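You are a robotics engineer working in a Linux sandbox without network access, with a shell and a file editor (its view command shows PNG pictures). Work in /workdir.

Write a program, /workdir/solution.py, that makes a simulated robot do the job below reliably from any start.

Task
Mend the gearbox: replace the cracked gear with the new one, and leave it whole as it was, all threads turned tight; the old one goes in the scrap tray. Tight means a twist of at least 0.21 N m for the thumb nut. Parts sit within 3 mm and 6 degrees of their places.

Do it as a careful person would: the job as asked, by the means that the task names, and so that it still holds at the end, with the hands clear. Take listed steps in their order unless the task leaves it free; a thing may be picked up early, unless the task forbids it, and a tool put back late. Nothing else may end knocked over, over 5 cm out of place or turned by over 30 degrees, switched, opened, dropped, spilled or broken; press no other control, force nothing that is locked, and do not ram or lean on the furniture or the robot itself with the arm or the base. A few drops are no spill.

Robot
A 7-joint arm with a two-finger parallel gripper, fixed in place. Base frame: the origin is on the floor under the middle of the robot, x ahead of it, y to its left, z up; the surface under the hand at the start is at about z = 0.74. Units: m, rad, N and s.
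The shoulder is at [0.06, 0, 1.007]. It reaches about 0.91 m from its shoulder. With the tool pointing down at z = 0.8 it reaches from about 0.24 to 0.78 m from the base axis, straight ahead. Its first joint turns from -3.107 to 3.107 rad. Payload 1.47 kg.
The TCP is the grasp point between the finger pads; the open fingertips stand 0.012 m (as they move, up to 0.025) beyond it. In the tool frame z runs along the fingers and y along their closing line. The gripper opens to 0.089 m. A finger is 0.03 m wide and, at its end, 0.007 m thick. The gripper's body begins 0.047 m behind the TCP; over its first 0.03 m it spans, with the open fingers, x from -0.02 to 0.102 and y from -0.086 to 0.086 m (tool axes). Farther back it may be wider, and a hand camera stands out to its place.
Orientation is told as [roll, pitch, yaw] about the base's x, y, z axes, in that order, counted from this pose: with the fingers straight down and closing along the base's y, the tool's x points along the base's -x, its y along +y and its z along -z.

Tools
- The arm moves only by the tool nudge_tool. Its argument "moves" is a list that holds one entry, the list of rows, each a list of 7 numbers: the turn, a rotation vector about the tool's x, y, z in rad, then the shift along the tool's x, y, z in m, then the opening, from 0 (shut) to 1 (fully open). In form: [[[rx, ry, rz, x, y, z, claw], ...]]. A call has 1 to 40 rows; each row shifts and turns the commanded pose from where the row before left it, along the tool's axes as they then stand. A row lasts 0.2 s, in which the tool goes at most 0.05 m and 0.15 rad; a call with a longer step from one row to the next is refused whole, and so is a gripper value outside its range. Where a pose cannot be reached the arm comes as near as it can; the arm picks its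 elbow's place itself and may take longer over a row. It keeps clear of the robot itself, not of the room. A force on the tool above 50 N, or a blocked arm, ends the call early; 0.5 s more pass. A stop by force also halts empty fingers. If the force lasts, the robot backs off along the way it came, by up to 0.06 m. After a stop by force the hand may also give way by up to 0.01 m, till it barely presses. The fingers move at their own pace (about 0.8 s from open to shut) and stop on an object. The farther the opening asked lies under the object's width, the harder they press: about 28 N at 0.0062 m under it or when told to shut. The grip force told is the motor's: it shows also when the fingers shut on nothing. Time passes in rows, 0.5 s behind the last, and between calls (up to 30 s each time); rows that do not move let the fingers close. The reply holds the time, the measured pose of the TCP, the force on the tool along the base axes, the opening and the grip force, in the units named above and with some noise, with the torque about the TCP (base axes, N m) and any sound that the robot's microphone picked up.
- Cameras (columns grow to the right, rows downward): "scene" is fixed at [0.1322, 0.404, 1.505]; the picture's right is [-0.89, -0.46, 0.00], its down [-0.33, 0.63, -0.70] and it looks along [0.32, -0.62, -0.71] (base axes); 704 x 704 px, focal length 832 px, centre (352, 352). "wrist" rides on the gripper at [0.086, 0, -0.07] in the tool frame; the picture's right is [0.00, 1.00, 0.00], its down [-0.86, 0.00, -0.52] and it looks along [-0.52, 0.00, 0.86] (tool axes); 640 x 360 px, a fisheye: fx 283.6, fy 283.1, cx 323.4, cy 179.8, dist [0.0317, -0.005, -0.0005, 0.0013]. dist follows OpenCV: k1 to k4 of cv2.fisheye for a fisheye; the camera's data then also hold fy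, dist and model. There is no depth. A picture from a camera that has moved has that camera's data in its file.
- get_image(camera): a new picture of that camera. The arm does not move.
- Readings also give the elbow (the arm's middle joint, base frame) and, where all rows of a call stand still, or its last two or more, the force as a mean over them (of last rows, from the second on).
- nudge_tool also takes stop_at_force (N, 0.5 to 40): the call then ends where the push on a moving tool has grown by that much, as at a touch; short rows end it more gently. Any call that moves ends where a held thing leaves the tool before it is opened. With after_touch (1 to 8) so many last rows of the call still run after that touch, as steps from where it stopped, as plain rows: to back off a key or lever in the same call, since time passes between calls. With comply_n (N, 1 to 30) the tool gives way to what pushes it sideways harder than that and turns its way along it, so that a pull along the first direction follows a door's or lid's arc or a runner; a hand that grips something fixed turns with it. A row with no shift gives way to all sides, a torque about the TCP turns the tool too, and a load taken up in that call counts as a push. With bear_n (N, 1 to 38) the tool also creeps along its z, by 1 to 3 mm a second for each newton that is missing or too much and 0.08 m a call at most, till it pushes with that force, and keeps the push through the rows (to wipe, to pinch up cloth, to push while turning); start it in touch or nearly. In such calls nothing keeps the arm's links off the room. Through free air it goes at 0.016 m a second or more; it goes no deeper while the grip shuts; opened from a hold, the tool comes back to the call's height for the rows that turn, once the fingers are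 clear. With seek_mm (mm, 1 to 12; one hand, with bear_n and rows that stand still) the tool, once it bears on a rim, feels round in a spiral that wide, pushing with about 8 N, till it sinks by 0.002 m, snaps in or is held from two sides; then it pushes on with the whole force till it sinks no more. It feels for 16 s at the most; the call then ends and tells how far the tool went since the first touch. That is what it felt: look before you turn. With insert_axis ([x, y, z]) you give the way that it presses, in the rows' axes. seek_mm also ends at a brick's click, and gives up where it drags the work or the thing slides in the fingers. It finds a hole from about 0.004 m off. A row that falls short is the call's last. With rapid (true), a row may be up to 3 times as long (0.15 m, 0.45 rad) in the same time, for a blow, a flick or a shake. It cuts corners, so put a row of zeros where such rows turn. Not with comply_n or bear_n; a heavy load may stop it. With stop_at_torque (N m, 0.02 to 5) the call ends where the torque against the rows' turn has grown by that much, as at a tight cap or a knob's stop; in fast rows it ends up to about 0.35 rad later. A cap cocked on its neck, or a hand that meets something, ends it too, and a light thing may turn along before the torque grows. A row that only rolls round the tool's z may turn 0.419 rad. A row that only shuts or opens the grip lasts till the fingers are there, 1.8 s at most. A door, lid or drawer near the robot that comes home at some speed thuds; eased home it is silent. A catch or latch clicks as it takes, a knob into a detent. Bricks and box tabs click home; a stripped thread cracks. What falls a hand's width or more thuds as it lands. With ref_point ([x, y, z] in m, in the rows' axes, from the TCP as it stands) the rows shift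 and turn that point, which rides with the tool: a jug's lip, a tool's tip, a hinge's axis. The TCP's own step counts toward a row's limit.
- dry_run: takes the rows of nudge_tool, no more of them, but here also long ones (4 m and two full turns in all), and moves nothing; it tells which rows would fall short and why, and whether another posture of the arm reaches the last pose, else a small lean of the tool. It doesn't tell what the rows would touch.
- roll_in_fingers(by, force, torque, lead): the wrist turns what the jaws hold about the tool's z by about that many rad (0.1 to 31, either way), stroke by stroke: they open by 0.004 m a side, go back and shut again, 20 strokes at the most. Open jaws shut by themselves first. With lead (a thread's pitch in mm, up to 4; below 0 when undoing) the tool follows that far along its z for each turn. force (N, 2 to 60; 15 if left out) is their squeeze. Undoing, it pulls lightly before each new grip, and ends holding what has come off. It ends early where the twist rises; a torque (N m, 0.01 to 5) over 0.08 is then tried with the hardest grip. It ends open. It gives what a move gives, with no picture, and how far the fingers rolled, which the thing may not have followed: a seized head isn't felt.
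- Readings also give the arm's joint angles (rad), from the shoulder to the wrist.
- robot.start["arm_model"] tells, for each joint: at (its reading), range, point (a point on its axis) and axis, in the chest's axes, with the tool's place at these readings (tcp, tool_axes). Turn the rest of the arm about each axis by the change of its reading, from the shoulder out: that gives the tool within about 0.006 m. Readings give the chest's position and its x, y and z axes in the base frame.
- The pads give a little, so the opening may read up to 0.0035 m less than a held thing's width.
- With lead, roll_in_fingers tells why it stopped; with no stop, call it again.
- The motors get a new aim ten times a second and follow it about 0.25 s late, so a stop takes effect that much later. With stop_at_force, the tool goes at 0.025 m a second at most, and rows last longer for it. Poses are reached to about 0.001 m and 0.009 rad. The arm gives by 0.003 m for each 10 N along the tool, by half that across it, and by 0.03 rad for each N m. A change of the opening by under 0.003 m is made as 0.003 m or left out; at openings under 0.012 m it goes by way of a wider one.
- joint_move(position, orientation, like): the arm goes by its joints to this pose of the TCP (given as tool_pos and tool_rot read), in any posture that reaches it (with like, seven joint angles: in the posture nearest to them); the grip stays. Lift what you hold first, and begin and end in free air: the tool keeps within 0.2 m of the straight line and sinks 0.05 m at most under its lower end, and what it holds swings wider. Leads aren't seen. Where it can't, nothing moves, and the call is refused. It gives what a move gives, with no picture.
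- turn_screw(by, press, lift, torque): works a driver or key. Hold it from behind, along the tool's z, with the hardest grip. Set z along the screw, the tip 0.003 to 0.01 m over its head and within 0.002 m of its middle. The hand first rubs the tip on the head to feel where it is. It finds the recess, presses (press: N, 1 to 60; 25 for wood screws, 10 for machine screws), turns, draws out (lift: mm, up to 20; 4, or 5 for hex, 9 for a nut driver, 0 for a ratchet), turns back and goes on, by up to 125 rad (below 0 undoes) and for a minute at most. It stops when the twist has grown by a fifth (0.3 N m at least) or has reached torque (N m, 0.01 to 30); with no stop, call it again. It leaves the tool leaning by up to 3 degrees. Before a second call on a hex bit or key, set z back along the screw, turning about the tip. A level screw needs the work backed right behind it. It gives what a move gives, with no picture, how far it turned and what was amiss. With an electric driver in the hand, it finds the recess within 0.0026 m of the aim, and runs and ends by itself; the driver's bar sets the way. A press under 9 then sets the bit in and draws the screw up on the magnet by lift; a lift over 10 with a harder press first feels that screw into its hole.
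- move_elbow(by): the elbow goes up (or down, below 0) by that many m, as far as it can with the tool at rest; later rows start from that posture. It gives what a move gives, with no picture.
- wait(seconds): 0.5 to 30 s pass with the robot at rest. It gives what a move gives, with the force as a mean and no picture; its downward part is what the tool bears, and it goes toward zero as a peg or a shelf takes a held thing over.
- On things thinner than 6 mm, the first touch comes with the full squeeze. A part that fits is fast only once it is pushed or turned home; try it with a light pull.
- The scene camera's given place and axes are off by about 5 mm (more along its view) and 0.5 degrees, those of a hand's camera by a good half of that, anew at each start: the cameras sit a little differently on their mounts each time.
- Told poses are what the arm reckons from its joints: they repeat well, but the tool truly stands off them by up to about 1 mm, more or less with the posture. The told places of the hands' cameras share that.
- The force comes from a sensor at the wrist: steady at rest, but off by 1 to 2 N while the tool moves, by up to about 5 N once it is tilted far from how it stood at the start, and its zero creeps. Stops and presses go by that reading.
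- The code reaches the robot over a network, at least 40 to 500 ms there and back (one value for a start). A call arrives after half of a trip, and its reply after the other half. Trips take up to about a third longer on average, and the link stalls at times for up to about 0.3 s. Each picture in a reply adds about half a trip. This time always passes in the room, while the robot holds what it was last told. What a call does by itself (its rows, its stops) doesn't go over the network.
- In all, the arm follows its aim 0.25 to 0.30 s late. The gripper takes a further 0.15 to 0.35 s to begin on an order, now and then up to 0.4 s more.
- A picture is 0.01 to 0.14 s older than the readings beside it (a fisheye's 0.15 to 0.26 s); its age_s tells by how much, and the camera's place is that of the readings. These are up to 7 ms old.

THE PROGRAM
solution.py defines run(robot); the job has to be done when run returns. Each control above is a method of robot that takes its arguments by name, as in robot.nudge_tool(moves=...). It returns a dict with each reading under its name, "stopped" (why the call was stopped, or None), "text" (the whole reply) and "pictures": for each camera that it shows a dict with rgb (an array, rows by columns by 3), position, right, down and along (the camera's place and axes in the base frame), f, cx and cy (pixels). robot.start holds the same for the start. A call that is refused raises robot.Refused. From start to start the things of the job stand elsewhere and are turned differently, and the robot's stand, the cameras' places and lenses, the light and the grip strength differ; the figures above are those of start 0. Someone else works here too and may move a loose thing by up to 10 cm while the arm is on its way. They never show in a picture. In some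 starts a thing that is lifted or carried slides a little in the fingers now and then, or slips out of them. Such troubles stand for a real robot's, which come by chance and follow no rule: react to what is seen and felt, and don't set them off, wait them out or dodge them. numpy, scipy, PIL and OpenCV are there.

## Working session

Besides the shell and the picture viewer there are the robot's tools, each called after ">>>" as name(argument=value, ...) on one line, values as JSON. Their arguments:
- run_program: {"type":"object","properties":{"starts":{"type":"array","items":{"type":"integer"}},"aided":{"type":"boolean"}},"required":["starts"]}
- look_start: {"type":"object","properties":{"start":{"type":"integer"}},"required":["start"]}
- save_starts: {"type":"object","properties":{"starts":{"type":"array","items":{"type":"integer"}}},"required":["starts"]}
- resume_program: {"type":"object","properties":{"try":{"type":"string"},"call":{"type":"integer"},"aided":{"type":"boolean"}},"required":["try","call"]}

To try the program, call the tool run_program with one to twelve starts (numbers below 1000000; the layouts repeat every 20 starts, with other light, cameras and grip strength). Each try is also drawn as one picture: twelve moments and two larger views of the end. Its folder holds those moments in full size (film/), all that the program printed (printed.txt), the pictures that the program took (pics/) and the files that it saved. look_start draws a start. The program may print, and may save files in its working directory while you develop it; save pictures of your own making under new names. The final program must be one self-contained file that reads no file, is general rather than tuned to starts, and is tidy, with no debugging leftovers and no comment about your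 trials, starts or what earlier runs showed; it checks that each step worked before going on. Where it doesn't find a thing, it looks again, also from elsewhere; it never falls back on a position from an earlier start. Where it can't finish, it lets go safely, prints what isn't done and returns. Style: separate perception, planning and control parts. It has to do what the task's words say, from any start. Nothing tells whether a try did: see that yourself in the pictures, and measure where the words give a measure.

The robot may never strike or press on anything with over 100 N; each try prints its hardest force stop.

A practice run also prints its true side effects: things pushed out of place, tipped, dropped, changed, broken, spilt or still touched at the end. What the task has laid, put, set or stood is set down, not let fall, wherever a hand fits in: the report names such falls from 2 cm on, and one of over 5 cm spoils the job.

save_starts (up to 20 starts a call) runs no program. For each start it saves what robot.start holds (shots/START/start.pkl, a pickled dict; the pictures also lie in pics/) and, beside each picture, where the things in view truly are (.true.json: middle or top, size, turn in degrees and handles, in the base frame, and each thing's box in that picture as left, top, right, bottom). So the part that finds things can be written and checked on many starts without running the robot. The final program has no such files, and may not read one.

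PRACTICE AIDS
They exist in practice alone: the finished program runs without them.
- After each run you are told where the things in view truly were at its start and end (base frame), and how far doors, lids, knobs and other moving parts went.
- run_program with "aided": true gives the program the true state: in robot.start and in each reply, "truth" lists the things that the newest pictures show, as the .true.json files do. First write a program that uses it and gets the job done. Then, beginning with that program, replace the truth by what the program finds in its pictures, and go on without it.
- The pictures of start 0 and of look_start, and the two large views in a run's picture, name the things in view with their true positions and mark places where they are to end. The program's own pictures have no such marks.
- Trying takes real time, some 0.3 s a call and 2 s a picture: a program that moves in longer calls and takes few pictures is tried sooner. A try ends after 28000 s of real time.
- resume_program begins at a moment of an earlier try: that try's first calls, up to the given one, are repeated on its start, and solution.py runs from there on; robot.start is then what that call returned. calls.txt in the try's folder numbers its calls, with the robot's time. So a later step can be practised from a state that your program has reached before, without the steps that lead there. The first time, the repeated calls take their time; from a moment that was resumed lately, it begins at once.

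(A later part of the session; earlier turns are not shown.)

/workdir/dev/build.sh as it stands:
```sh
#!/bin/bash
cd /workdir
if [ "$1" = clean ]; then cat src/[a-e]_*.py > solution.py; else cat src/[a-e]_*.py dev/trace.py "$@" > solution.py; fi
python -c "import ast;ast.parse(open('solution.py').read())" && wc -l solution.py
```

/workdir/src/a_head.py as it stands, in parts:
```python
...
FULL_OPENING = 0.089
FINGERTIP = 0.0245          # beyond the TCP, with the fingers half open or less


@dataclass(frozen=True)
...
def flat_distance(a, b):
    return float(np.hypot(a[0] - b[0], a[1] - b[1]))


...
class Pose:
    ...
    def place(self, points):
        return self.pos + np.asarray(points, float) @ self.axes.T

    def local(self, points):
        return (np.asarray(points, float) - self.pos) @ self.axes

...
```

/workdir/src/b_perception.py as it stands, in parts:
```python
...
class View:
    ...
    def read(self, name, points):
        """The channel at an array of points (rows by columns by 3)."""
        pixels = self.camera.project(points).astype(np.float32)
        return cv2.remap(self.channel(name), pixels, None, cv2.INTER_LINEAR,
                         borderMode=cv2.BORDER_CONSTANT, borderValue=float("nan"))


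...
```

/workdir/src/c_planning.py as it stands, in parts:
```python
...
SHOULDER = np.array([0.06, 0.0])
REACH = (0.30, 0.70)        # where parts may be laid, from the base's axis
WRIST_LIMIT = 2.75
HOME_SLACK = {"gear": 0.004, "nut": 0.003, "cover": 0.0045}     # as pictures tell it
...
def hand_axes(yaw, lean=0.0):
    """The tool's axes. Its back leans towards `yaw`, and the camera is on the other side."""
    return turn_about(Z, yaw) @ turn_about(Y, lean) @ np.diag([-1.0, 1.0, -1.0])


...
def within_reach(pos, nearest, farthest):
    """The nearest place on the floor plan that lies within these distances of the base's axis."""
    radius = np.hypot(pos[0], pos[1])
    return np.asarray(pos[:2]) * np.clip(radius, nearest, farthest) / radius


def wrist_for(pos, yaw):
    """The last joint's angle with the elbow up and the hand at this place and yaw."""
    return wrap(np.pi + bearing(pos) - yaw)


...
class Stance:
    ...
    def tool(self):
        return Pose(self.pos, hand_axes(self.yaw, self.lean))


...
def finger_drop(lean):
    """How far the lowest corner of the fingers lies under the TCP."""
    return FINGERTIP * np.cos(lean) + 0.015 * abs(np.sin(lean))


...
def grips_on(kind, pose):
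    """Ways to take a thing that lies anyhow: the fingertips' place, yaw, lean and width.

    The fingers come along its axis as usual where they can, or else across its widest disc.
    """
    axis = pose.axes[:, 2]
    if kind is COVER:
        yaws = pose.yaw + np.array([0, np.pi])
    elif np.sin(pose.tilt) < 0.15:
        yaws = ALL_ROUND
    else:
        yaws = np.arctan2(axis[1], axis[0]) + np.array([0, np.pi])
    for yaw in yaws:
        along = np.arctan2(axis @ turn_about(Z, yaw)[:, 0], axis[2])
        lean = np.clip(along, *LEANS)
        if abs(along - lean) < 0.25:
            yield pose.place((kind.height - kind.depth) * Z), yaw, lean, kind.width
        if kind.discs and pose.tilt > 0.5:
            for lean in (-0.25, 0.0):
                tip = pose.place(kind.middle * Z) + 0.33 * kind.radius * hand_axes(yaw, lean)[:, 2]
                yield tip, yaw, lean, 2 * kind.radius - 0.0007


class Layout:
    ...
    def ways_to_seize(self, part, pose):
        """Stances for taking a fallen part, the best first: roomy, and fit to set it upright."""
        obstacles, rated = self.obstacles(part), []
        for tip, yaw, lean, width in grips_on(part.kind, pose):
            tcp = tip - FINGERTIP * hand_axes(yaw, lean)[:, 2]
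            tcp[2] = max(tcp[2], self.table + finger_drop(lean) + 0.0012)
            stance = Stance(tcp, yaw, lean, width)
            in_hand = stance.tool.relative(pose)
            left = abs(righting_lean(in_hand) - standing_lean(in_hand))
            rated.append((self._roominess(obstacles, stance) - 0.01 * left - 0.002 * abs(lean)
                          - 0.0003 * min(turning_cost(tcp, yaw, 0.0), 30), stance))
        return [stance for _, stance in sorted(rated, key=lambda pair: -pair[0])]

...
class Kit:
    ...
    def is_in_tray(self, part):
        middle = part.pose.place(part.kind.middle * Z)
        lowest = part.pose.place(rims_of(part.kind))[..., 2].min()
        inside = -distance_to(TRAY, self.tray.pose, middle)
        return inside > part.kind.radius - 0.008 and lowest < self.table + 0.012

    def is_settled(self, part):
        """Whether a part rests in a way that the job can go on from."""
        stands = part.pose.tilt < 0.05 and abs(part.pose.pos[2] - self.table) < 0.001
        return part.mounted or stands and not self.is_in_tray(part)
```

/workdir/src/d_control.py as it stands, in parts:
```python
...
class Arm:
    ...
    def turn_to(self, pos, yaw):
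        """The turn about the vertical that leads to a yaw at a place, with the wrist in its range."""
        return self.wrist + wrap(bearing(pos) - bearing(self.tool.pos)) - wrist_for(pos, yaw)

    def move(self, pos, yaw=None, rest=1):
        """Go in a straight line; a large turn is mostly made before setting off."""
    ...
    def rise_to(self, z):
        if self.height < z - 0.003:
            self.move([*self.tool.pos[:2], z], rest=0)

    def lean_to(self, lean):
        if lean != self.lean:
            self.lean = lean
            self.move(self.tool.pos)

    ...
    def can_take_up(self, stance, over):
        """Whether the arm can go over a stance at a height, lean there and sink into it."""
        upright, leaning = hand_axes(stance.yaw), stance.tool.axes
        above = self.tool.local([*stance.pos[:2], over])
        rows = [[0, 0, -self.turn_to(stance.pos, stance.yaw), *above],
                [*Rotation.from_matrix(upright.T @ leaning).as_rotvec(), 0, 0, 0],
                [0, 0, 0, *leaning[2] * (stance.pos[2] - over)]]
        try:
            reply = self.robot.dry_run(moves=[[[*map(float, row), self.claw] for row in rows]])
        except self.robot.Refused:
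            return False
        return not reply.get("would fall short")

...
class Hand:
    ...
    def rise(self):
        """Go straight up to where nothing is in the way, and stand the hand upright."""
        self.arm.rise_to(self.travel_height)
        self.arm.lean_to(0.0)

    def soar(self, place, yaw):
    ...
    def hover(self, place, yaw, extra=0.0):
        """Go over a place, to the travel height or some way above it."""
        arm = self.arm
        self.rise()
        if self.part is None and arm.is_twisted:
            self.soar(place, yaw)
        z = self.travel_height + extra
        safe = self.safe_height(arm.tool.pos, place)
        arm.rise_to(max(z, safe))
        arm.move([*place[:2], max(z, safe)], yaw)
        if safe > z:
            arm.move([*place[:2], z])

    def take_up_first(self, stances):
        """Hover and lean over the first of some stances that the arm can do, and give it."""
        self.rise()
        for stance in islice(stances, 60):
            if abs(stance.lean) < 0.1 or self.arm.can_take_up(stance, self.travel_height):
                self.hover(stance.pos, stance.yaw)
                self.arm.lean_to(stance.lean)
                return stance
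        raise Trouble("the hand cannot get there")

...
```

```bash
cd /workdir && grep -n "scrap(cracked" runs/020_start18/trace.txt | head; awk '/> scrap\(cracked/{f=1} f' runs/020_start18/trace.txt | cut -c1-230 | head -150
```

```text
457:  > scrap(cracked gear)
492:  > scrap(cracked gear)
546:  > scrap(cracked gear)
572:  > scrap(cracked gear)
598:  > scrap(cracked gear)
624:  > scrap(cracked gear)
650:  > scrap(cracked gear)
  > scrap(cracked gear)
    > dismount(cracked gear)
      > take_off(cracked gear)
        #185 1r  t337 p[497.7, 140.2, 862.1] r[0.0, 0.0, 1.833] F[-0.14, 0.05, 0.03] Tz-0.02 w0.0324 q0.4 0.1 -0.1 2.2 0.0 0.8 1.6  
        #186 10r  t340 p[527.4, 361.0, 862.7] r[-0.002, 0.0, 2.354] F[-0.1, 0.2, 0.2] Tz-0.01 w0.0324 q0.6 0.5 0.1 1.7 -0.0 1.0 1.5  
        > come_over(cracked gear)
          #187 6r {'stop_at_force': 6.0} t342 p[527.4, 360.6, 836.1] r[-0.002, -0.002, 2.354] F[-0.3, 0.1, 0.3] Tz0.0 w0.0324 q0.6 0.5 0.1 1.7 -0.0 0.9 1.5  
        > close_on(cracked gear)
          #188 7r {'stop_at_force': 6.0} t344 p[527.6, 360.7, 809.5] r[-0.002, -0.002, 2.354] F[-0.3, 0.1, 0.1] Tz-0.01 w0.0324 q0.6 0.6 0.1 1.7 -0.0 0.9 1.5  
          #189 1r  t346 p[527.5, 360.6, 809.6] r[0.0, -0.002, 2.354] F[-0.28, 0.07, 0.24] Tz-0.01 w0.0172 q0.6 0.6 0.1 1.7 -0.0 0.9 1.5  
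        > carry(cracked gear, 0.8120)
          #190 12r {'stop_at_force': 10} t348 p[527.0, 360.4, 865.3] r[-0.002, -0.002, 2.354] F[-0.1, 0.1, 0.1] Tz-0.01 w0.0000 q0.6 0.5 0.1 1.7 -0.0 1.0 1.5 stopped in row 12: the held thing left the tool; the commanded pose is n
          !! Slipped('it slipped out of the fingers')
        !! Slipped('it slipped out of the fingers')
      !! Slipped('it slipped out of the fingers')
    !! Slipped('it slipped out of the fingers')
  > recover()
    > let_go()
      #191 1r  t350 p[527.2, 360.5, 865.0] r[-0.002, -0.002, 2.354] F[0.0, 0.1, -0.06] Tz-0.01 w0.0148 q0.6 0.5 0.1 1.7 -0.0 1.0 1.5  
      #192 3r  t351 p[527.2, 360.6, 890.5] r[-0.002, -0.002, 2.354] F[-0.2, 0.1, 0.1] Tz-0.01 w0.0148 q0.6 0.5 0.1 1.6 -0.0 1.0 1.5  
  > retrieve(cracked gear)
    > locate(cracked gear)
      > close_views([0.527, 0.3606, 0.8127])
        #193 1r  t353 p[527.3, 360.6, 890.3] r[-0.002, -0.002, 2.354] F[-0.13, 0.09, 0.24] Tz-0.01 w0.0888 q0.6 0.5 0.1 1.6 -0.0 1.0 1.5  
        #194 7r  t355 p[544.8, 281.7, 892.5] r[-0.002, -0.002, 1.801] F[-0.2, 0.0, 0.1] Tz-0.01 w0.0888 q0.6 0.4 -0.1 1.8 0.0 1.0 1.8  
        #195 PIC 15 wrist
        #196 4r  t357 p[545.0, 282.8, 892.7] r[0.0, 0.0, -3.025] F[-0.2, 0.1, -0.2] Tz0.0 w0.0888 q0.4 0.4 0.1 1.8 -0.1 1.0 0.5  
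        #197 7r  t359 p[574.9, 399.1, 892.9] r[0.002, -0.004, -2.485] F[-0.3, 0.1, 0.1] Tz-0.02 w0.0888 q0.5 0.7 0.2 1.2 -0.2 1.2 0.1  
        #198 PIC 16 wrist
        #199 4r  t361 p[575.2, 398.6, 892.5] r[-0.003, -0.002, -1.023] F[-0.2, 0.1, 0.0] Tz-0.02 w0.0888 q0.3 0.8 0.5 1.2 -0.4 1.2 -1.3  
        #200 7r  t363 p[455.6, 397.5, 892.5] r[0.0, 0.0, -0.481] F[0.0, 0.1, 0.1] Tz0.0 w0.0888 q0.2 0.5 0.7 1.8 -0.3 1.0 -1.7  
        #201 PIC 17 wrist
      < close_views [View, View, View]
      . fit_pose(P([527.4, 360.6, 782.5] 2.355 t0.0), [[0.0, 0.0, 0.0315]]) -> [P([527.4, 360.6, 757.8] 2.355 t0.0), [0.6302]]
      . rise_over_seat(gear, P([527.4, 360.6, 757.0] 2.355 t0.0)) -> 0.0008
  > scrap(cracked gear)
    > dismount(cracked gear)
      > take_off(cracked gear)
        #202 1r  t365 p[455.9, 397.7, 891.6] r[0.0, 0.0, -0.483] F[-0.03, 0.1, 0.09] Tz0.0 w0.0328 q0.2 0.5 0.7 1.8 -0.3 1.0 -1.7  
        #203 5r  t366 p[527.9, 360.7, 862.4] r[0.0, 0.002, -0.789] F[0.0, 0.2, 0.0] Tz-0.01 w0.0328 q0.2 0.6 0.6 1.7 -0.3 1.0 -1.5  
        > come_over(cracked gear)
          #204 6r {'stop_at_force': 6.0} t368 p[527.8, 360.8, 837.0] r[0.0, 0.0, -0.787] F[0.0, 0.0, 0.2] Tz0.0 w0.0328 q0.2 0.6 0.5 1.7 -0.4 1.0 -1.5  
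        > close_on(cracked gear)
          #205 7r {'stop_at_force': 6.0} t370 p[527.5, 361.0, 810.2] r[0.0, 0.002, -0.787] F[-0.2, 0.2, 0.1] Tz0.0 w0.0328 q0.2 0.7 0.5 1.7 -0.4 0.9 -1.5  
          #206 1r  t372 p[527.5, 360.9, 810.3] r[0.0, 0.002, -0.787] F[-0.12, 0.17, 0.26] Tz0.0 w0.0172 q0.2 0.7 0.5 1.7 -0.4 0.9 -1.4  
        > carry(cracked gear, 0.8120)
          #207 11r {'stop_at_force': 10} t375 p[527.4, 360.8, 864.6] r[0.0, 0.002, -0.787] F[-0.1, 0.0, -0.4] Tz-0.01 w0.0172 q0.2 0.6 0.6 1.7 -0.3 1.0 -1.5  
          #208 2r  t376 p[527.8, 360.3, 890.4] r[0.0, 0.002, -0.787] F[-0.2, 0.2, -0.1] Tz0.0 w0.0172 q0.2 0.5 0.6 1.6 -0.3 1.1 -1.5  
    > lay_in_tray(cracked gear)
      #209 2r  t377 p[527.0, 360.5, 920.5] r[0.004, -0.004, -0.787] F[-0.1, 0.0, -0.5] Tz0.0 w0.0172 q0.2 0.5 0.6 1.6 -0.3 1.1 -1.5  
      #210 9r  t379 p[469.5, 481.1, 920.5] r[0.002, 0.0, -0.6] F[-0.1, 0.1, 0.0] Tz0.0 w0.0000 q0.5 0.7 0.6 1.3 -0.4 1.2 -1.5 stopped in row 6: the held thing left the tool; the commanded pose is now the measured one 
      !! Slipped('it slipped out of the fingers')
    !! Slipped('it slipped out of the fingers')
  > recover()
    > let_go()
      #211 1r  t380 p[469.6, 481.0, 920.5] r[0.002, 0.0, -0.602] F[-0.17, 0.08, -0.02] Tz0.0 w0.0148 q0.5 0.7 0.6 1.3 -0.4 1.2 -1.5  
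      #212 3r  t382 p[469.7, 481.6, 945.2] r[0.002, 0.0, -0.602] F[0.0, -0.1, -0.1] Tz0.0 w0.0148 q0.5 0.7 0.6 1.3 -0.4 1.3 -1.5  
  > retrieve(cracked gear)
    > locate(cracked gear)
      > close_views([0.4697, 0.4811, 0.868])
        #213 1r  t383 p[469.8, 481.5, 945.3] r[0.002, 0.0, -0.602] F[-0.09, -0.07, -0.02] Tz0.0 w0.0888 q0.5 0.7 0.6 1.3 -0.4 1.3 -1.5  
        #214 6r  t385 p[392.3, 502.6, 891.9] r[-0.002, 0.0, -0.279] F[0.0, 0.1, 0.1] Tz-0.01 w0.0888 q0.5 0.6 0.7 1.5 -0.4 1.1 -1.6  
        #215 PIC 18 wrist
        #216 4r  t387 p[392.9, 501.6, 892.2] r[0.002, 0.0, -1.737] F[-0.1, 0.3, -0.3] Tz0.0 w0.0888 q0.6 0.5 0.4 1.6 -0.3 1.1 -0.3  
        #217 7r  t389 p[484.4, 505.6, 892.2] r[-0.004, -0.003, -2.269] F[-0.2, 0.2, 0.1] Tz0.0 w0.0888 q0.7 0.8 0.3 1.2 -0.2 1.2 0.1  
        #218 PIC 19 wrist
        #219 4r  t391 p[485.2, 505.4, 892.0] r[0.002, -0.004, 2.539] F[0.3, 0.2, 0.1] Tz0.0 w0.0888 q0.8 0.7 0.0 1.2 -0.0 1.2 1.5  
        #220 6r  t392 p[503.4, 407.8, 893.6] r[-0.002, -0.002, 2.005] F[-0.1, 0.1, 0.4] Tz0.0 w0.0888 q0.8 0.5 -0.1 1.6 0.0 1.1 1.9  
        #221 PIC 20 wrist
      < close_views [View, View, View]
      > spot_fallen([View, View, View], cracked gear, [0.4697, 0.4811, 0.868], 0.1300)
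        . best_pose() -> [P([541.5, 554.1, 740.0] -0.054 t0.0), 1.0455]
        . find_fallen(gear, [0.4697, 0.4811, 0.868], 0.1300, 0.7400, function) -> P([541.5, 554.1, 740.0] -0.054 t0.0)
      < spot_fallen P([541.5, 554.1, 740.0] -0.054 t0.0)
      > close_views([0.5415, 0.5541, 0.74])
        #222 1r  t396 p[503.2, 408.1, 893.5] r[-0.002, -0.002, 2.007] F[-0.15, 0.13, 0.16] Tz0.0 w0.0888 q0.8 0.5 -0.1 1.6 0.0 1.1 1.8  
        #223 4r  t397 p[536.2, 450.1, 891.9] r[0.0, 0.007, 1.998] F[-0.3, 0.2, 0.0] Tz0.0 w0.0888 q0.8 0.7 -0.1 1.2 0.1 1.2 1.9  
        #224 PIC 21 wrist
        #225 4r  t399 p[536.9, 449.9, 891.3] r[0.002, 0.004, -2.709] F[-0.1, 0.0, -0.2] Tz0.0 w0.0888 q0.6 0.7 0.2 1.2 -0.1 1.2 0.4  
        #226 5r  t401 p[486.3, 504.1, 893.6] r[0.004, -0.005, -2.29] F[-0.3, 0.1, 0.2] Tz0.0 w0.0888 q0.7 0.8 0.3 1.2 -0.2 1.2 0.1  
        #227 PIC 22 wrist
        #228 4r  t402 p[487.1, 503.5, 892.9] r[-0.003, -0.004, -0.719] F[-0.2, 0.1, -0.2] Tz-0.01 w0.0888 q0.5 0.8 0.5 1.2 -0.4 1.3 -1.4  
        #229 6r  t404 p[439.0, 545.6, 892.7] r[0.005, 0.003, -0.286] F[-0.2, 0.2, 0.0] Tz-0.01 w0.0888 q0.6 0.8 0.6 1.1 -0.5 1.3 -1.7  
        #230 PIC 23 wrist
      < close_views [View, View, View]
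      > spot_fallen([View, View, View], cracked gear, [0.5415, 0.5541, 0.74], 0.1300)
        . best_pose() -> [P([541.1, 553.8, 740.0] -0.031 t0.0), 1.0931]
        . find_fallen(gear, [0.5415, 0.5541, 0.74], 0.1300, 0.7400, function) -> P([541.1, 553.8, 740.0] -0.031 t0.0)
      < spot_fallen P([541.1, 553.8, 740.0] -0.031 t0.0)
  > scrap(cracked gear)
    > pick_up(cracked gear, -1.8919)
      #231 1r  t408 p[439.0, 545.6, 892.9] r[0.005, 0.003, -0.286] F[-0.11, 0.19, 0.1] Tz0.0 w0.0328 q0.6 0.8 0.6 1.1 -0.5 1.3 -1.7  
      #232 7r  t410 p[509.2, 549.6, 891.4] r[-0.001, 0.003, 0.094] F[0.0, 0.3, 0.0] Tz0.0 w0.0328 q0.8 1.2 0.6 0.4 -0.5 1.6 -2.2  ['out of reach, approached as far as the arm can: row 5 (row 5: the arm is stretched; short by 0.019
      !! Trouble('the arm did not get to [0.541 0.554 0.892]: out of reach')
    !! Trouble('the arm did not get to [0.541 0.554 0.892]: out of reach')
  > recover()
    > let_go()
      #233 3r  t411 p[508.5, 548.5, 900.4] r[-0.002, 0.0, 0.098] F[0.1, 0.2, 0.1] Tz0.0 w0.0328 q0.8 1.2 0.5 0.4 -0.4 1.6 -2.3  ['out of reach, approached as far as the arm can: row 2 (row 2: the arm is stretched; short by 0.009 m
  > retrieve(cracked gear)
    > locate(cracked gear)
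      > close_views([0.5411, 0.5538, 0.74])
        #234 1r  t413 p[509.1, 548.5, 899.8] r[-0.002, 0.0, 0.098] F[-0.18, 0.17, 0.14] Tz0.0 w0.0888 q0.8 1.2 0.5 0.4 -0.4 1.6 -2.3  
        #235 5r  t414 p[438.9, 544.4, 892.4] r[0.0, -0.002, -0.292] F[-0.2, 0.1, 0.0] Tz0.0 w0.0888 q0.7 0.8 0.5 1.2 -0.4 1.3 -1.7  
        #236 PIC 24 wrist
        #237 4r  t416 p[439.4, 545.0, 892.5] r[-0.003, 0.0, -1.855] F[-0.2, -0.1, 0.3] Tz0.0 w0.0888 q0.8 0.8 0.2 1.2 -0.2 1.2 -0.2  
        #238 6r  t418 p[486.9, 503.4, 892.8] r[-0.003, 0.0, -2.279] F[-0.1, 0.3, 0.1] Tz0.0 w0.0888 q0.8 0.7 0.1 1.2 -0.1 1.2 0.1  
        #239 PIC 25 wrist
        #240 4r  t420 p[485.9, 504.2, 892.7] r[0.0, -0.002, 2.419] F[0.0, 0.3, 0.3] Tz0.0 w0.0888 q1.0 0.7 -0.1 1.2 0.1 1.2 1.5  
        #241 5r  t421 p[537.6, 449.5, 892.5] r[0.002, -0.002, 2.007] F[-0.3, 0.2, -0.1] Tz-0.01 w0.0888 q0.9 0.7 -0.2 1.2 0.2 1.2 1.8  
        #242 PIC 26 wrist
      < close_views [View, View, View]
      > spot_fallen([View, View, View], cracked gear, [0.5411, 0.5538, 0.74], 0.1300)
        . best_pose() -> [P([541.0, 553.7, 740.0] -0.003 t0.0), 1.1172]
        . find_fallen(gear, [0.5411, 0.5538, 0.74], 0.1300, 0.7400, function) -> P([541.0, 553.7, 740.0] -0.003 t0.0)
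      < spot_fallen P([541.0, 553.7, 740.0] -0.003 t0.0)
  > scrap(cracked gear)
    > pick_up(cracked gear, 1.8897)
      #243 1r  t426 p[537.6, 449.5, 892.5] r[0.002, -0.002, 2.004] F[-0.14, 0.23, -0.03] Tz-0.01 w0.0324 q0.9 0.7 -0.2 1.2 0.2 1.2 1.8  
      #244 6r  t427 p[539.8, 525.4, 892.0] r[-0.002, 0.002, 1.684] F[-0.2, 0.3, 0.1] Tz0.01 w0.0324 q0.9 1.2 -0.2 0.4 0.2 1.6 2.2  ['out of reach, approached as far as the arm can: row 4 (row 4: the arm is stretched; short by 0.01
      !! Trouble('the arm did not get to [0.541 0.554 0.892]: out of reach')
    !! Trouble('the arm did not get to [0.541 0.554 0.892]: out of reach')
  > recover()
    > let_go()
      #245 3r  t429 p[538.4, 524.2, 908.0] r[-0.007, -0.004, 1.686] F[-0.3, 0.2, -0.1] Tz-0.01 w0.0324 q0.9 1.2 -0.2 0.4 0.1 1.6 2.3  ['out of reach, approached as far as the arm can: row 3 (row 3: the arm is stretched; short by 0
  > retrieve(cracked gear)
    > locate(cracked gear)
      > close_views([0.541, 0.5537, 0.74])
        #246 1r  t430 p[538.3, 524.0, 908.2] r[-0.007, -0.004, 1.686] F[-0.31, 0.21, -0.07] Tz0.0 w0.0888 q0.9 1.2 -0.2 0.4 0.1 1.6 2.3  
        #247 5r  t432 p[536.8, 449.5, 893.2] r[-0.003, -0.002, 1.993] F[-0.3, 0.1, -0.1] Tz0.0 w0.0888 q0.9 0.7 -0.2 1.2 0.1 1.2 1.8  
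        #248 PIC 27 wrist
        #249 4r  t434 p[537.1, 449.1, 892.7] r[0.005, 0.003, -2.707] F[-0.2, 0.1, 0.0] Tz0.0 w0.0888 q0.7 0.7 0.1 1.2 -0.1 1.2 0.4  
        #250 5r  t435 p[486.4, 504.2, 892.7] r[-0.007, 0.002, -2.295] F[-0.2, 0.1, -0.1] Tz0.0 w0.0888 q0.7 0.8 0.2 1.2 -0.1 1.2 0.1  
        #251 PIC 28 wrist
        #252 4r  t437 p[485.9, 503.9, 892.2] r[-0.003, 0.002, -0.709] F[-0.4, 0.3, 0.0] Tz0.0 w0.0888 q0.6 0.8 0.5 1.2 -0.4 1.3 -1.4  
        #253 5r  t439 p[439.7, 545.9, 893.6] r[-0.002, -0.002, -0.295] F[-0.2, 0.1, 0.0] Tz-0.01 w0.0888 q0.6 0.8 0.6 1.1 -0.4 1.3 -1.7  
        #254 PIC 29 wrist
      < close_views [View, View, View]
      > spot_fallen([View, View, View], cracked gear, [0.541, 0.5537, 0.74], 0.1300)
        . best_pose() -> [P([541.1, 553.5, 740.0] 0.004 t0.0), 1.1179]
        . find_fallen(gear, [0.541, 0.5537, 0.74], 0.1300, 0.7400, function) -> P([541.1, 553.5, 740.0] 0.004 t0.0)
      < spot_fallen P([541.1, 553.5, 740.0] 0.004 t0.0)
  > scrap(cracked gear)
    > pick_up(cracked gear, -1.8835)
      #255 1r  t443 p[439.8, 545.7, 893.6] r[-0.002, -0.002, -0.295] F[-0.1, 0.14, -0.01] Tz-0.01 w0.0320 q0.6 0.8 0.6 1.1 -0.4 1.3 -1.7  
      #256 7r  t445 p[510.9, 550.6, 891.1] r[0.003, 0.0, 0.108] F[-0.4, 0.5, 0.2] Tz0.0 w0.0320 q0.8 1.2 0.4 0.4 -0.4 1.6 -2.3  ['out of reach, approached as far as the arm can: row 5 (row 5: the arm is stretched; short by 0.017 m
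      !! Trouble('the arm did not get to [0.541 0.554 0.892]: out of reach')
    !! Trouble('the arm did not get to [0.541 0.554 0.892]: out of reach')
  > recover()
    > let_go()
      #257 3r  t446 p[510.5, 549.3, 899.8] r[0.005, 0.0, 0.107] F[0.0, 0.1, -0.2] Tz0.0 w0.0320 q0.8 1.2 0.4 0.4 -0.4 1.6 -2.3  ['out of reach, approached as far as the arm can: row 2 (row 2: the arm is stretched; short by 0.009 m
```

View /workdir/runs/020_start18/film.png

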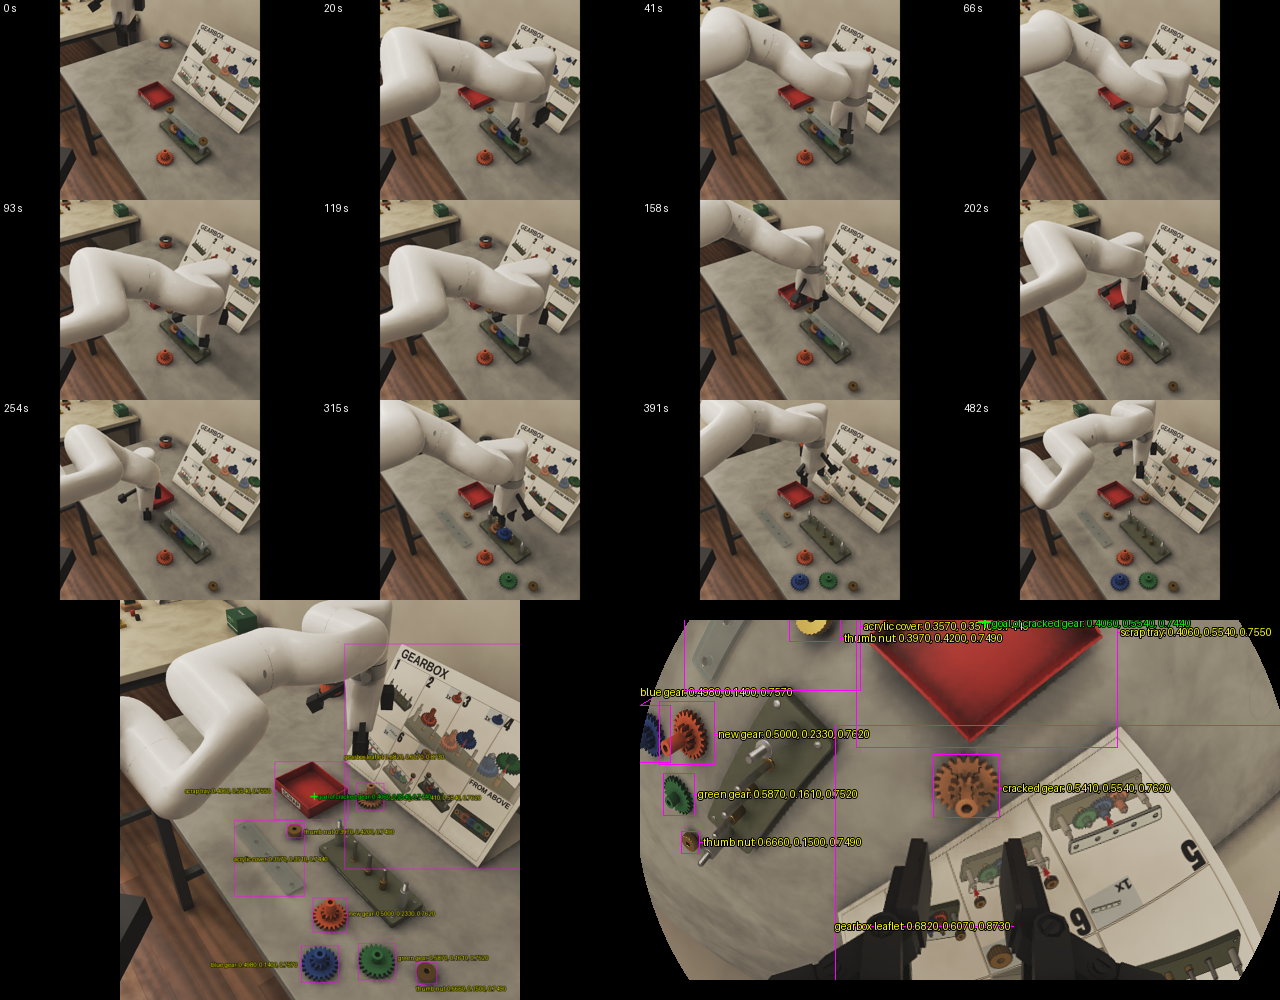

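```bash
cd /workdir && python - <<'EOF'
import re
def sub(path, old, new):
    s=open(path).read(); assert s.count(old)==1,(path,old,s.count(old)); open(path,'w').write(s.replace(old,new))
P='src/c_planning.py'; C='src/d_control.py'
sub(P,'''REACH = (0.30, 0.70)        # where parts may be laid, from the base's axis
''','''ARM_SPAN = 0.69             # from the shoulder to the wrist, on the floor plan
HAND_LENGTH = 0.19          # from the wrist to the TCP
REACH = (0.30, 0.70)        # where parts may be laid, from the base's axis
''')
sub(P,'''def wrist_for(pos, yaw):''','''def is_in_reach(pos, yaw=0.0, lean=0.0):
    return flat_distance(pos - HAND_LENGTH * hand_axes(yaw, lean)[:, 2], SHOULDER) < ARM_SPAN


def staging_place(pos):
    """Where the hand can stand upright before it leans and goes out over a place."""
    return pos[:2] if is_in_reach(pos) else within_reach(pos, *REACH)


def wrist_for(pos, yaw):''')
sub(P,'''    The fingers come along its axis as usual where they can, or else across its widest disc.
    """
    axis = pose.axes[:, 2]
''','''    The fingers come along its axis as usual where they can, or else across its widest disc.
    For a thing that lies far out, they come aslant.
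    """
    axis, grasp = pose.axes[:, 2], pose.place((kind.height - kind.depth) * Z)
    slants = () if is_in_reach(pose.pos) else (0.45, 0.7, 0.95)
''')
sub(P,'''            yield pose.place((kind.height - kind.depth) * Z), yaw, lean, kind.width
        if kind.discs and pose.tilt > 0.5:
            for lean in (-0.25, 0.0):
''','''            yield grasp, yaw, lean, kind.width
        if abs(along) < 0.25:
            for lean in slants:
                yield grasp + FINGER_HALF * hand_axes(yaw, lean)[:, 0], yaw, lean, kind.width
        if kind.discs and pose.tilt > 0.5:
            for lean in (-0.25, 0.0, *slants):
''')
sub(P,'''    return FINGERTIP * np.cos(lean) + 0.015 * abs(np.sin(lean))''','''    return FINGERTIP * np.cos(lean) + FINGER_HALF * abs(np.sin(lean))''')
sub('src/a_head.py','''FINGERTIP = 0.0245          # beyond the TCP, with the fingers half open or less
''','''FINGERTIP = 0.0245          # beyond the TCP, with the fingers half open or less
FINGER_HALF = 0.015         # half a finger's width
''')
sub(P,'''        return [stance for _, stance in sorted(rated, key=lambda pair: -pair[0])]''',
'''        return [s for _, s in sorted(rated, key=lambda pair: -pair[0]) if is_in_reach(s.pos, s.yaw, s.lean)]''')
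sub(P,'''        return part.mounted or stands and not self.is_in_tray(part)''','''        return part.mounted or stands and is_in_reach(part.pose.pos) and not self.is_in_tray(part)''')
sub(C,'''        """Whether the arm can go over a stance at a height, lean there and sink into it."""
        upright, leaning = hand_axes(stance.yaw), stance.tool.axes
        above = self.tool.local([*stance.pos[:2], over])
        rows = [[0, 0, -self.turn_to(stance.pos, stance.yaw), *above],
                [*Rotation.from_matrix(upright.T @ leaning).as_rotvec(), 0, 0, 0],
                [0, 0, 0, *leaning[2] * (stance.pos[2] - over)]]
''','''        """Whether the arm can go towards a stance at a height, lean, go over it and sink into it."""
        upright, leaning = hand_axes(stance.yaw), stance.tool.axes
        stage, above = np.r_[staging_place(stance.pos), over], np.r_[stance.pos[:2], over]
        rows = [[0, 0, -self.turn_to(stage, stance.yaw), *self.tool.local(stage)],
                [*Rotation.from_matrix(upright.T @ leaning).as_rotvec(), 0, 0, 0],
                [0, 0, 0, *(above - stage) @ leaning],
                [0, 0, 0, *(stance.pos - above) @ leaning]]
''')
sub(C,'''        self.arm.rise_to(self.travel_height)
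        self.arm.lean_to(0.0)
''','''        arm = self.arm
        arm.rise_to(self.travel_height)
        if arm.lean and not is_in_reach(arm.tool.pos):
            arm.move([*staging_place(arm.tool.pos), arm.height])
        arm.lean_to(0.0)
''')
sub(C,'''                self.hover(stance.pos, stance.yaw)
                self.arm.lean_to(stance.lean)
                return stance
''','''                self.hover(staging_place(stance.pos), stance.yaw)
                self.arm.lean_to(stance.lean)
                if not is_in_reach(stance.pos):
                    self.arm.move([*stance.pos[:2], self.arm.height])
                return stance
''')
EOF
dev/build.sh
```

```text
1951 solution.py
```

>>> run_program(starts=[18], aided=true)

```text
start 18: the program ran to its end; ended at 442 s after 251 calls; force stops 0; side effects: none; picture: runs/021_start18/film.png
truly, at the start (base frame, m): new gear middle [0.5, 0.233, 0.762], turned -108.0 degrees; blue gear middle [0.557, 0.331, 0.784], turned -45.0 degrees; green gear middle [0.587, 0.301, 0.789], turned -45.0 degrees; acrylic cover middle [0.557, 0.331, 0.806], turned -45.0 degrees; thumb nut middle [0.492, 0.396, 0.818], turned -45.0 degrees; thumb nut middle [0.622, 0.266, 0.818], turned -45.0 degrees; cracked gear middle [0.528, 0.36, 0.779], turned -45.0 degrees; scrap tray top [0.409, 0.55, 0.744], turned -45.0 degrees; scrap tray middle [0.409, 0.55, 0.755], turned -45.0 degrees
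truly, at the end (base frame, m): new gear middle [0.5, 0.233, 0.762], turned -108.0 degrees; blue gear middle [0.557, 0.331, 0.784], turned -45.0 degrees; green gear middle [0.587, 0.301, 0.789], turned -45.0 degrees; acrylic cover middle [0.557, 0.331, 0.806], turned -45.0 degrees; thumb nut middle [0.328, 0.585, 0.754], turned -67.0 degrees; thumb nut middle [0.667, 0.15, 0.749], turned -139.0 degrees; cracked gear middle [0.528, 0.36, 0.779], turned -45.0 degrees; scrap tray top [0.421, 0.567, 0.744], turned -44.0 degrees; scrap tray middle [0.421, 0.567, 0.755], turned -44.0 degrees; gearbox leaflet middle [0.682, 0.607, 0.873], turned -45.0 degrees
Trouble at 'take off the nut at the new gear': it slipped out of the fingers
Trouble at 'take off the nut at the new gear': the hand met something on its way down
Trouble at 'take off the nut at the new gear': the hand met something on its way down
Trouble at 'take off the nut at the new gear': the hand met something on its way down
Trouble at 'take off the nut at the new gear': the hand met something on its way down
Trouble at 'take off the nut at the new gear': the hand met something on its way down
Not done: take off the nut at the new gear; take off the cover; take off the green gear; take off the blue gear; put the cracked gear in the tray; fit the new gear; fit the blue gear; fit the green gear; fit the cover; screw on the nut at the green gear; screw on the nut at the new gear; see that the cracked gear is still in the tray
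clock 442.4 calls 251 pics 32
```

```bash
cd /workdir && awk '/> attempt\(take off the nut at the new/{f=1} f' runs/021_start18/trace.txt | cut -c1-200 | sed -n 25,130p
```

```text
        > stroke(nut at the new gear, -2.7500)
          #101 14r  t182 p[492.7, 396.0, 840.9] r[0.002, -0.002, 0.351] F[0.2, -1.0, -0.2] Tz0.01 w0.0296 q0.1 0.7 0.8 1.7 -0.6 1.0 -2.4  
        > rewind(nut at the new gear, 2.7500)
          #102 1r  t183 p[492.7, 396.1, 841.0] r[0.002, -0.001, 0.349] F[0.15, -0.3, -0.06] Tz-0.01 w0.0436 q0.1 0.7 0.8 1.7 -0.6 1.0 -2.4  
          #103 16r  t187 p[492.3, 396.3, 841.1] r[0.0, -0.004, 1.131] F[0.07, -0.2, 0.2] Tz-0.01 w0.0436 q0.9 0.5 -0.2 1.7 0.1 0.9 2.7  
        > close_on(nut at the new gear)
          #104 1r {'stop_at_force': 6.0} t188 p[492.3, 396.4, 841.2] r[0.0, -0.003, 1.133] F[0.2, 0.0, 0.2] Tz-0.01 w0.0436 q0.9 0.5 -0.2 1.7 0.1 0.9 2.7  
          #105 1r  t189 p[492.6, 396.3, 840.0] r[0.0, -0.003, 1.133] F[0.2, -0.2, 0.1] Tz-0.02 w0.0436 q0.9 0.5 -0.2 1.7 0.1 0.9 2.7  
          #106 1r  t191 p[492.6, 396.3, 840.1] r[0.0, -0.003, 1.133] F[0.14, -0.19, 0.23] Tz-0.03 w0.0300 q0.9 0.5 -0.2 1.7 0.1 0.9 2.7  
        > stroke(nut at the new gear, -2.7500)
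          #107 14r  t194 p[492.5, 395.9, 841.0] r[0.002, 0.0, 0.349] F[0.4, -0.8, -0.1] Tz-0.01 w0.0300 q0.1 0.7 0.8 1.7 -0.6 1.0 -2.4  
        > rewind(nut at the new gear, 2.7500)
          #108 1r  t196 p[492.5, 395.9, 841.1] r[0.002, 0.0, 0.347] F[0.16, -0.18, 0.12] Tz-0.01 w0.0440 q0.1 0.7 0.8 1.7 -0.6 1.0 -2.4  
          #109 16r  t200 p[492.3, 396.2, 841.1] r[-0.002, -0.007, 1.136] F[0.07, -0.07, 0.17] Tz-0.01 w0.0440 q0.9 0.5 -0.2 1.7 0.1 0.9 2.7  
        > close_on(nut at the new gear)
          #110 1r {'stop_at_force': 6.0} t200 p[492.7, 396.2, 842.1] r[-0.001, -0.007, 1.138] F[0.1, -0.2, 0.1] Tz-0.01 w0.0440 q0.9 0.5 -0.2 1.7 0.1 0.9 2.7  
          #111 1r  t202 p[492.5, 396.1, 841.9] r[-0.001, -0.007, 1.138] F[-0.12, -0.1, 0.09] Tz0.0 w0.0292 q0.9 0.5 -0.2 1.7 0.1 0.9 2.7  
        > stroke(nut at the new gear, -2.7500)
          #112 14r  t205 p[492.5, 396.2, 842.8] r[0.0, -0.003, 0.347] F[0.2, -0.8, -0.2] Tz-0.02 w0.0292 q0.1 0.7 0.8 1.7 -0.6 1.0 -2.4  
        > rewind(nut at the new gear, 2.7500)
          #113 1r  t207 p[492.6, 396.2, 843.0] r[0.0, -0.005, 0.346] F[-0.03, -0.27, 0.03] Tz-0.02 w0.0432 q0.1 0.7 0.8 1.7 -0.6 1.0 -2.4  
          #114 16r  t211 p[492.7, 395.9, 843.8] r[-0.002, -0.003, 1.136] F[-0.15, -0.07, 0.1] Tz-0.01 w0.0432 q0.9 0.5 -0.2 1.7 0.1 0.9 2.7  
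        > close_on(nut at the new gear)
          #115 1r {'stop_at_force': 6.0} t212 p[492.6, 395.8, 842.6] r[-0.002, -0.003, 1.136] F[0.1, 0.0, 0.1] Tz-0.01 w0.0432 q0.9 0.5 -0.2 1.7 0.1 0.9 2.7  
          #116 1r  t214 p[492.2, 396.0, 842.7] r[-0.002, -0.003, 1.136] F[-0.18, 0.11, 0.18] Tz-0.02 w0.0288 q0.9 0.5 -0.2 1.7 0.1 0.9 2.7  
        > stroke(nut at the new gear, -2.7500)
          #117 14r  t217 p[492.3, 396.0, 843.7] r[0.002, -0.003, 0.349] F[-0.2, -0.2, 0.3] Tz-0.04 w0.0288 q0.1 0.7 0.8 1.7 -0.6 1.0 -2.4  
        > comes_away(0.0000)
          #118 4r  t219 p[492.3, 396.0, 843.7] r[0.002, -0.003, 0.349] F[1.02, 1.02, -4.37] Tz0.0 w0.0288 q0.1 0.7 0.8 1.7 -0.6 1.0 -2.4  
          #119 1r  t219 p[492.3, 396.0, 843.7] r[0.002, -0.003, 0.349] F[-0.5, -1.1, -1.0] Tz0.0 w0.0288 q0.1 0.7 0.8 1.7 -0.6 1.0 -2.4  
        < comes_away False
        > rewind(nut at the new gear, 2.7500)
          #120 1r  t221 p[492.3, 396.0, 843.8] r[0.002, -0.003, 0.349] F[-0.18, -0.41, -0.06] Tz-0.02 w0.0440 q0.1 0.7 0.8 1.7 -0.6 1.0 -2.4  
          #121 16r  t225 p[492.5, 396.3, 843.9] r[-0.004, -0.005, 1.131] F[0.04, 0.08, 0.07] Tz-0.01 w0.0440 q0.9 0.5 -0.2 1.7 0.1 0.9 2.7  
        > close_on(nut at the new gear)
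          #122 1r {'stop_at_force': 6.0} t225 p[492.5, 396.3, 844.0] r[-0.004, -0.005, 1.133] F[-0.08, 0.05, 0.12] Tz-0.01 w0.0440 q0.9 0.5 -0.2 1.7 0.1 0.9 2.7  
          #123 1r  t228 p[492.4, 396.3, 844.0] r[-0.002, -0.005, 1.133] F[-0.21, 0.05, 0.24] Tz-0.01 w0.0296 q0.9 0.5 -0.2 1.7 0.1 0.9 2.7  
        > stroke(nut at the new gear, -2.7500)
          #124 14r  t231 p[492.6, 395.9, 845.0] r[0.004, -0.002, 0.353] F[-0.1, -0.4, -0.1] Tz-0.03 w0.0296 q0.1 0.7 0.8 1.7 -0.6 1.0 -2.4  
        > comes_away(0.0000)
          #125 4r  t232 p[492.6, 395.9, 845.0] r[0.004, -0.002, 0.353] F[1.48, 1.63, -6.12] Tz0.02 w0.0296 q0.1 0.7 0.8 1.7 -0.6 1.0 -2.4  
          #126 1r  t233 p[492.6, 395.9, 845.0] r[0.004, -0.002, 0.353] F[-1.2, -1.2, -1.2] Tz0.03 w0.0296 q0.1 0.7 0.8 1.7 -0.6 1.0 -2.4  
        < comes_away False
        > rewind(nut at the new gear, 2.7500)
          #127 1r  t235 p[492.6, 395.9, 845.0] r[0.004, -0.003, 0.353] F[-0.35, -0.34, -0.29] Tz0.0 w0.0436 q0.1 0.7 0.8 1.7 -0.6 1.0 -2.4  
          #128 16r  t239 p[491.7, 395.9, 845.2] r[0.0, -0.005, 1.131] F[-0.01, -0.14, 0.17] Tz-0.01 w0.0436 q0.9 0.5 -0.2 1.7 0.1 0.9 2.7  
        > close_on(nut at the new gear)
          #129 1r {'stop_at_force': 6.0} t240 p[491.9, 395.9, 845.3] r[0.0, -0.007, 1.131] F[0.0, 0.0, 0.1] Tz0.0 w0.0436 q0.9 0.5 -0.2 1.7 0.1 0.9 2.7  
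          #130 1r  t241 p[492.0, 395.8, 845.3] r[0.0, -0.007, 1.131] F[0.18, -0.04, 0.14] Tz-0.01 w0.0300 q0.9 0.5 -0.2 1.7 0.1 0.9 2.7  
        > stroke(nut at the new gear, -2.7500)
          #131 14r  t244 p[491.9, 395.8, 846.4] r[0.003, -0.003, 0.351] F[-0.1, 0.2, -0.6] Tz-0.01 w0.0300 q0.1 0.7 0.8 1.7 -0.6 1.0 -2.4  
        > comes_away(0.0000)
          #132 4r  t246 p[492.0, 395.7, 848.0] r[0.004, -0.004, 0.349] F[-0.03, 0.01, -0.45] Tz-0.01 w0.0300 q0.1 0.7 0.8 1.7 -0.6 1.0 -2.4  
          #133 5r {'stop_at_force': 8} t248 p[492.2, 395.8, 857.0] r[0.004, -0.003, 0.347] F[0.1, 0.0, -0.6] Tz-0.01 w0.0300 q0.1 0.7 0.8 1.7 -0.5 1.0 -2.4  
        < comes_away True
        > carry(nut at the new gear)
          #134 2r  t249 p[492.2, 396.0, 866.5] r[0.003, -0.003, 0.349] F[0.1, -0.1, -0.5] Tz-0.01 w0.0300 q0.1 0.6 0.8 1.7 -0.5 1.1 -2.4  
    > park()
      > take_up_first(generator)
        #135 6r  t250 p[396.8, 420.6, 866.1] r[-0.005, -0.002, 0.262] F[-0.1, 0.1, 0.4] Tz-0.01 w0.0000 q0.1 0.5 0.9 1.9 -0.5 1.0 -2.2 stopped in row 6: the held thing left the tool; the commanded pos
        !! Slipped('it slipped out of the fingers')
      !! Slipped('it slipped out of the fingers')
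    !! Slipped('it slipped out of the fingers')
  > recover()
    > let_go()
      #136 1r  t252 p[396.8, 420.6, 866.0] r[-0.005, -0.002, 0.262] F[0.0, 0.03, 0.27] Tz-0.01 w0.0148 q0.1 0.5 0.9 1.9 -0.5 1.0 -2.2  
      #137 3r  t253 p[396.9, 421.0, 891.4] r[-0.003, -0.002, 0.262] F[0.0, -0.1, 0.2] Tz-0.01 w0.0148 q0.1 0.5 0.9 1.9 -0.4 1.0 -2.2  
  > retrieve(nut at the new gear)
    > locate(nut at the new gear)
      > close_views([0.3969, 0.4205, 0.8373])
        #138 1r  t255 p[396.8, 421.1, 891.1] r[-0.005, -0.002, 0.262] F[-0.04, -0.11, 0.16] Tz-0.01 w0.0888 q0.1 0.5 0.9 1.9 -0.4 1.0 -2.2  
        #139 6r  t257 p[319.1, 439.1, 892.1] r[0.002, 0.004, -0.246] F[0.0, -0.1, 0.3] Tz0.0 w0.0888 q0.2 0.3 0.9 2.0 -0.3 1.0 -1.6  
        #140 PIC 11 wrist
        #141 4r  t259 p[319.3, 439.5, 893.0] r[-0.005, 0.0, -1.604] F[0.0, 0.0, 0.3] Tz0.0 w0.0888 q0.4 0.3 0.7 2.0 -0.2 0.9 -0.4  
        #142 8r  t261 p[446.6, 483.4, 891.8] r[0.003, 0.0, -2.243] F[-0.2, -0.1, 0.2] Tz0.0 w0.0888 q0.6 0.6 0.5 1.5 -0.3 1.1 0.2  
        #143 PIC 12 wrist
        #144 4r  t263 p[447.1, 483.1, 892.5] r[0.0, 0.004, 2.683] F[-0.1, 0.0, -0.1] Tz0.0 w0.0888 q0.7 0.6 0.2 1.5 -0.1 1.1 1.4  
        #145 8r  t265 p[432.1, 349.3, 891.8] r[-0.003, 0.0, 2.038] F[0.0, -0.2, 0.1] Tz-0.01 w0.0888 q0.7 0.2 0.1 2.0 -0.0 0.9 1.9  
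        #146 PIC 13 wrist
      < close_views [View, View, View]
      > spot_fallen([View, View, View], nut at the new gear, [0.3969, 0.4205, 0.8373], 0.1300)
        . find_fallen(nut, [0.3969, 0.4205, 0.8373], 0.1300, 0.7399, function) -> None
      > search_fallen(nut at the new gear, [0.3969, 0.4205, 0.8373])
        > overview([0.3969, 0.4205], 2.0000)
          > soar([0.4238, 0.3669], 2.0369)
            #147 7r  t267 p[432.4, 349.6, 1052.9] r[-0.004, 0.0, 2.041] F[0.1, 0.0, 0.1] Tz0.0 w0.0888 q0.6 0.1 0.1 1.7 -0.0 1.4 1.9  
            #148 joint_move {'position': [0.42382757310148506, 0.3668685869744024, 1.0524], 'orientation': [0.0, 0.0, 2.0369419556605166], 'like': [0.7895599429192951, 0.1, 0.0, 1.9, 0.0, 1.1, 1.89421
          #149 PIC 14 wrist
        < overview View
        > overview([0.3969, 0.4205], 0.0000)
          > soar([0.4344, 0.4673], -2.2462)
            #150 joint_move {'position': [0.4221201536692033, 0.4541085507522272, 1.0524], 'orientation': [0.0, 0.0, -2.2462433515190696], 'like': [0.8976239226795943, 0.1, 0.0, 1.9, 0.0, 1.1, 0.00227
          #151 PIC 15 wrist
        < overview View
        > overview([0.3969, 0.4205], -2.0000)
          > soar([0.3387, 0.4351], -0.2462)
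            #152 joint_move {'position': [0.33867068387338695, 0.43509276368040184, 1.0524], 'orientation': [0.0, 0.0, -0.24624335151906962], 'like': [1.0011386612221524, 0.1, 0.0, 1.9, 0.0, 1.1, -1.8
          #153 PIC 16 wrist
        < overview View
        > spot_fallen([View, View, View], nut at the new gear, [0.3969, 0.4205], 0.3000)
          . best_pose() -> [P([341.4, 589.1, 752.5] -3.107 t74.4), 0.7006]
          . best_pose() -> [P([329.9, 579.1, 754.5] 0.919 t90.0), 0.5118]
          . best_pose() -> [P([340.4, 592.3, 754.5] -2.942 t90.0), 0.7241]
          . best_pose() -> [P([341.7, 589.1, 752.0] -3.105 t70.9), 0.7856]
          . find_fallen(nut, [0.3969, 0.4205], 0.3000, 0.7399, function) -> P([341.7, 589.1, 752.0] -3.105 t70.9)
        < spot_fallen P([341.7, 589.1, 752.0] -3.105 t70.9)
```

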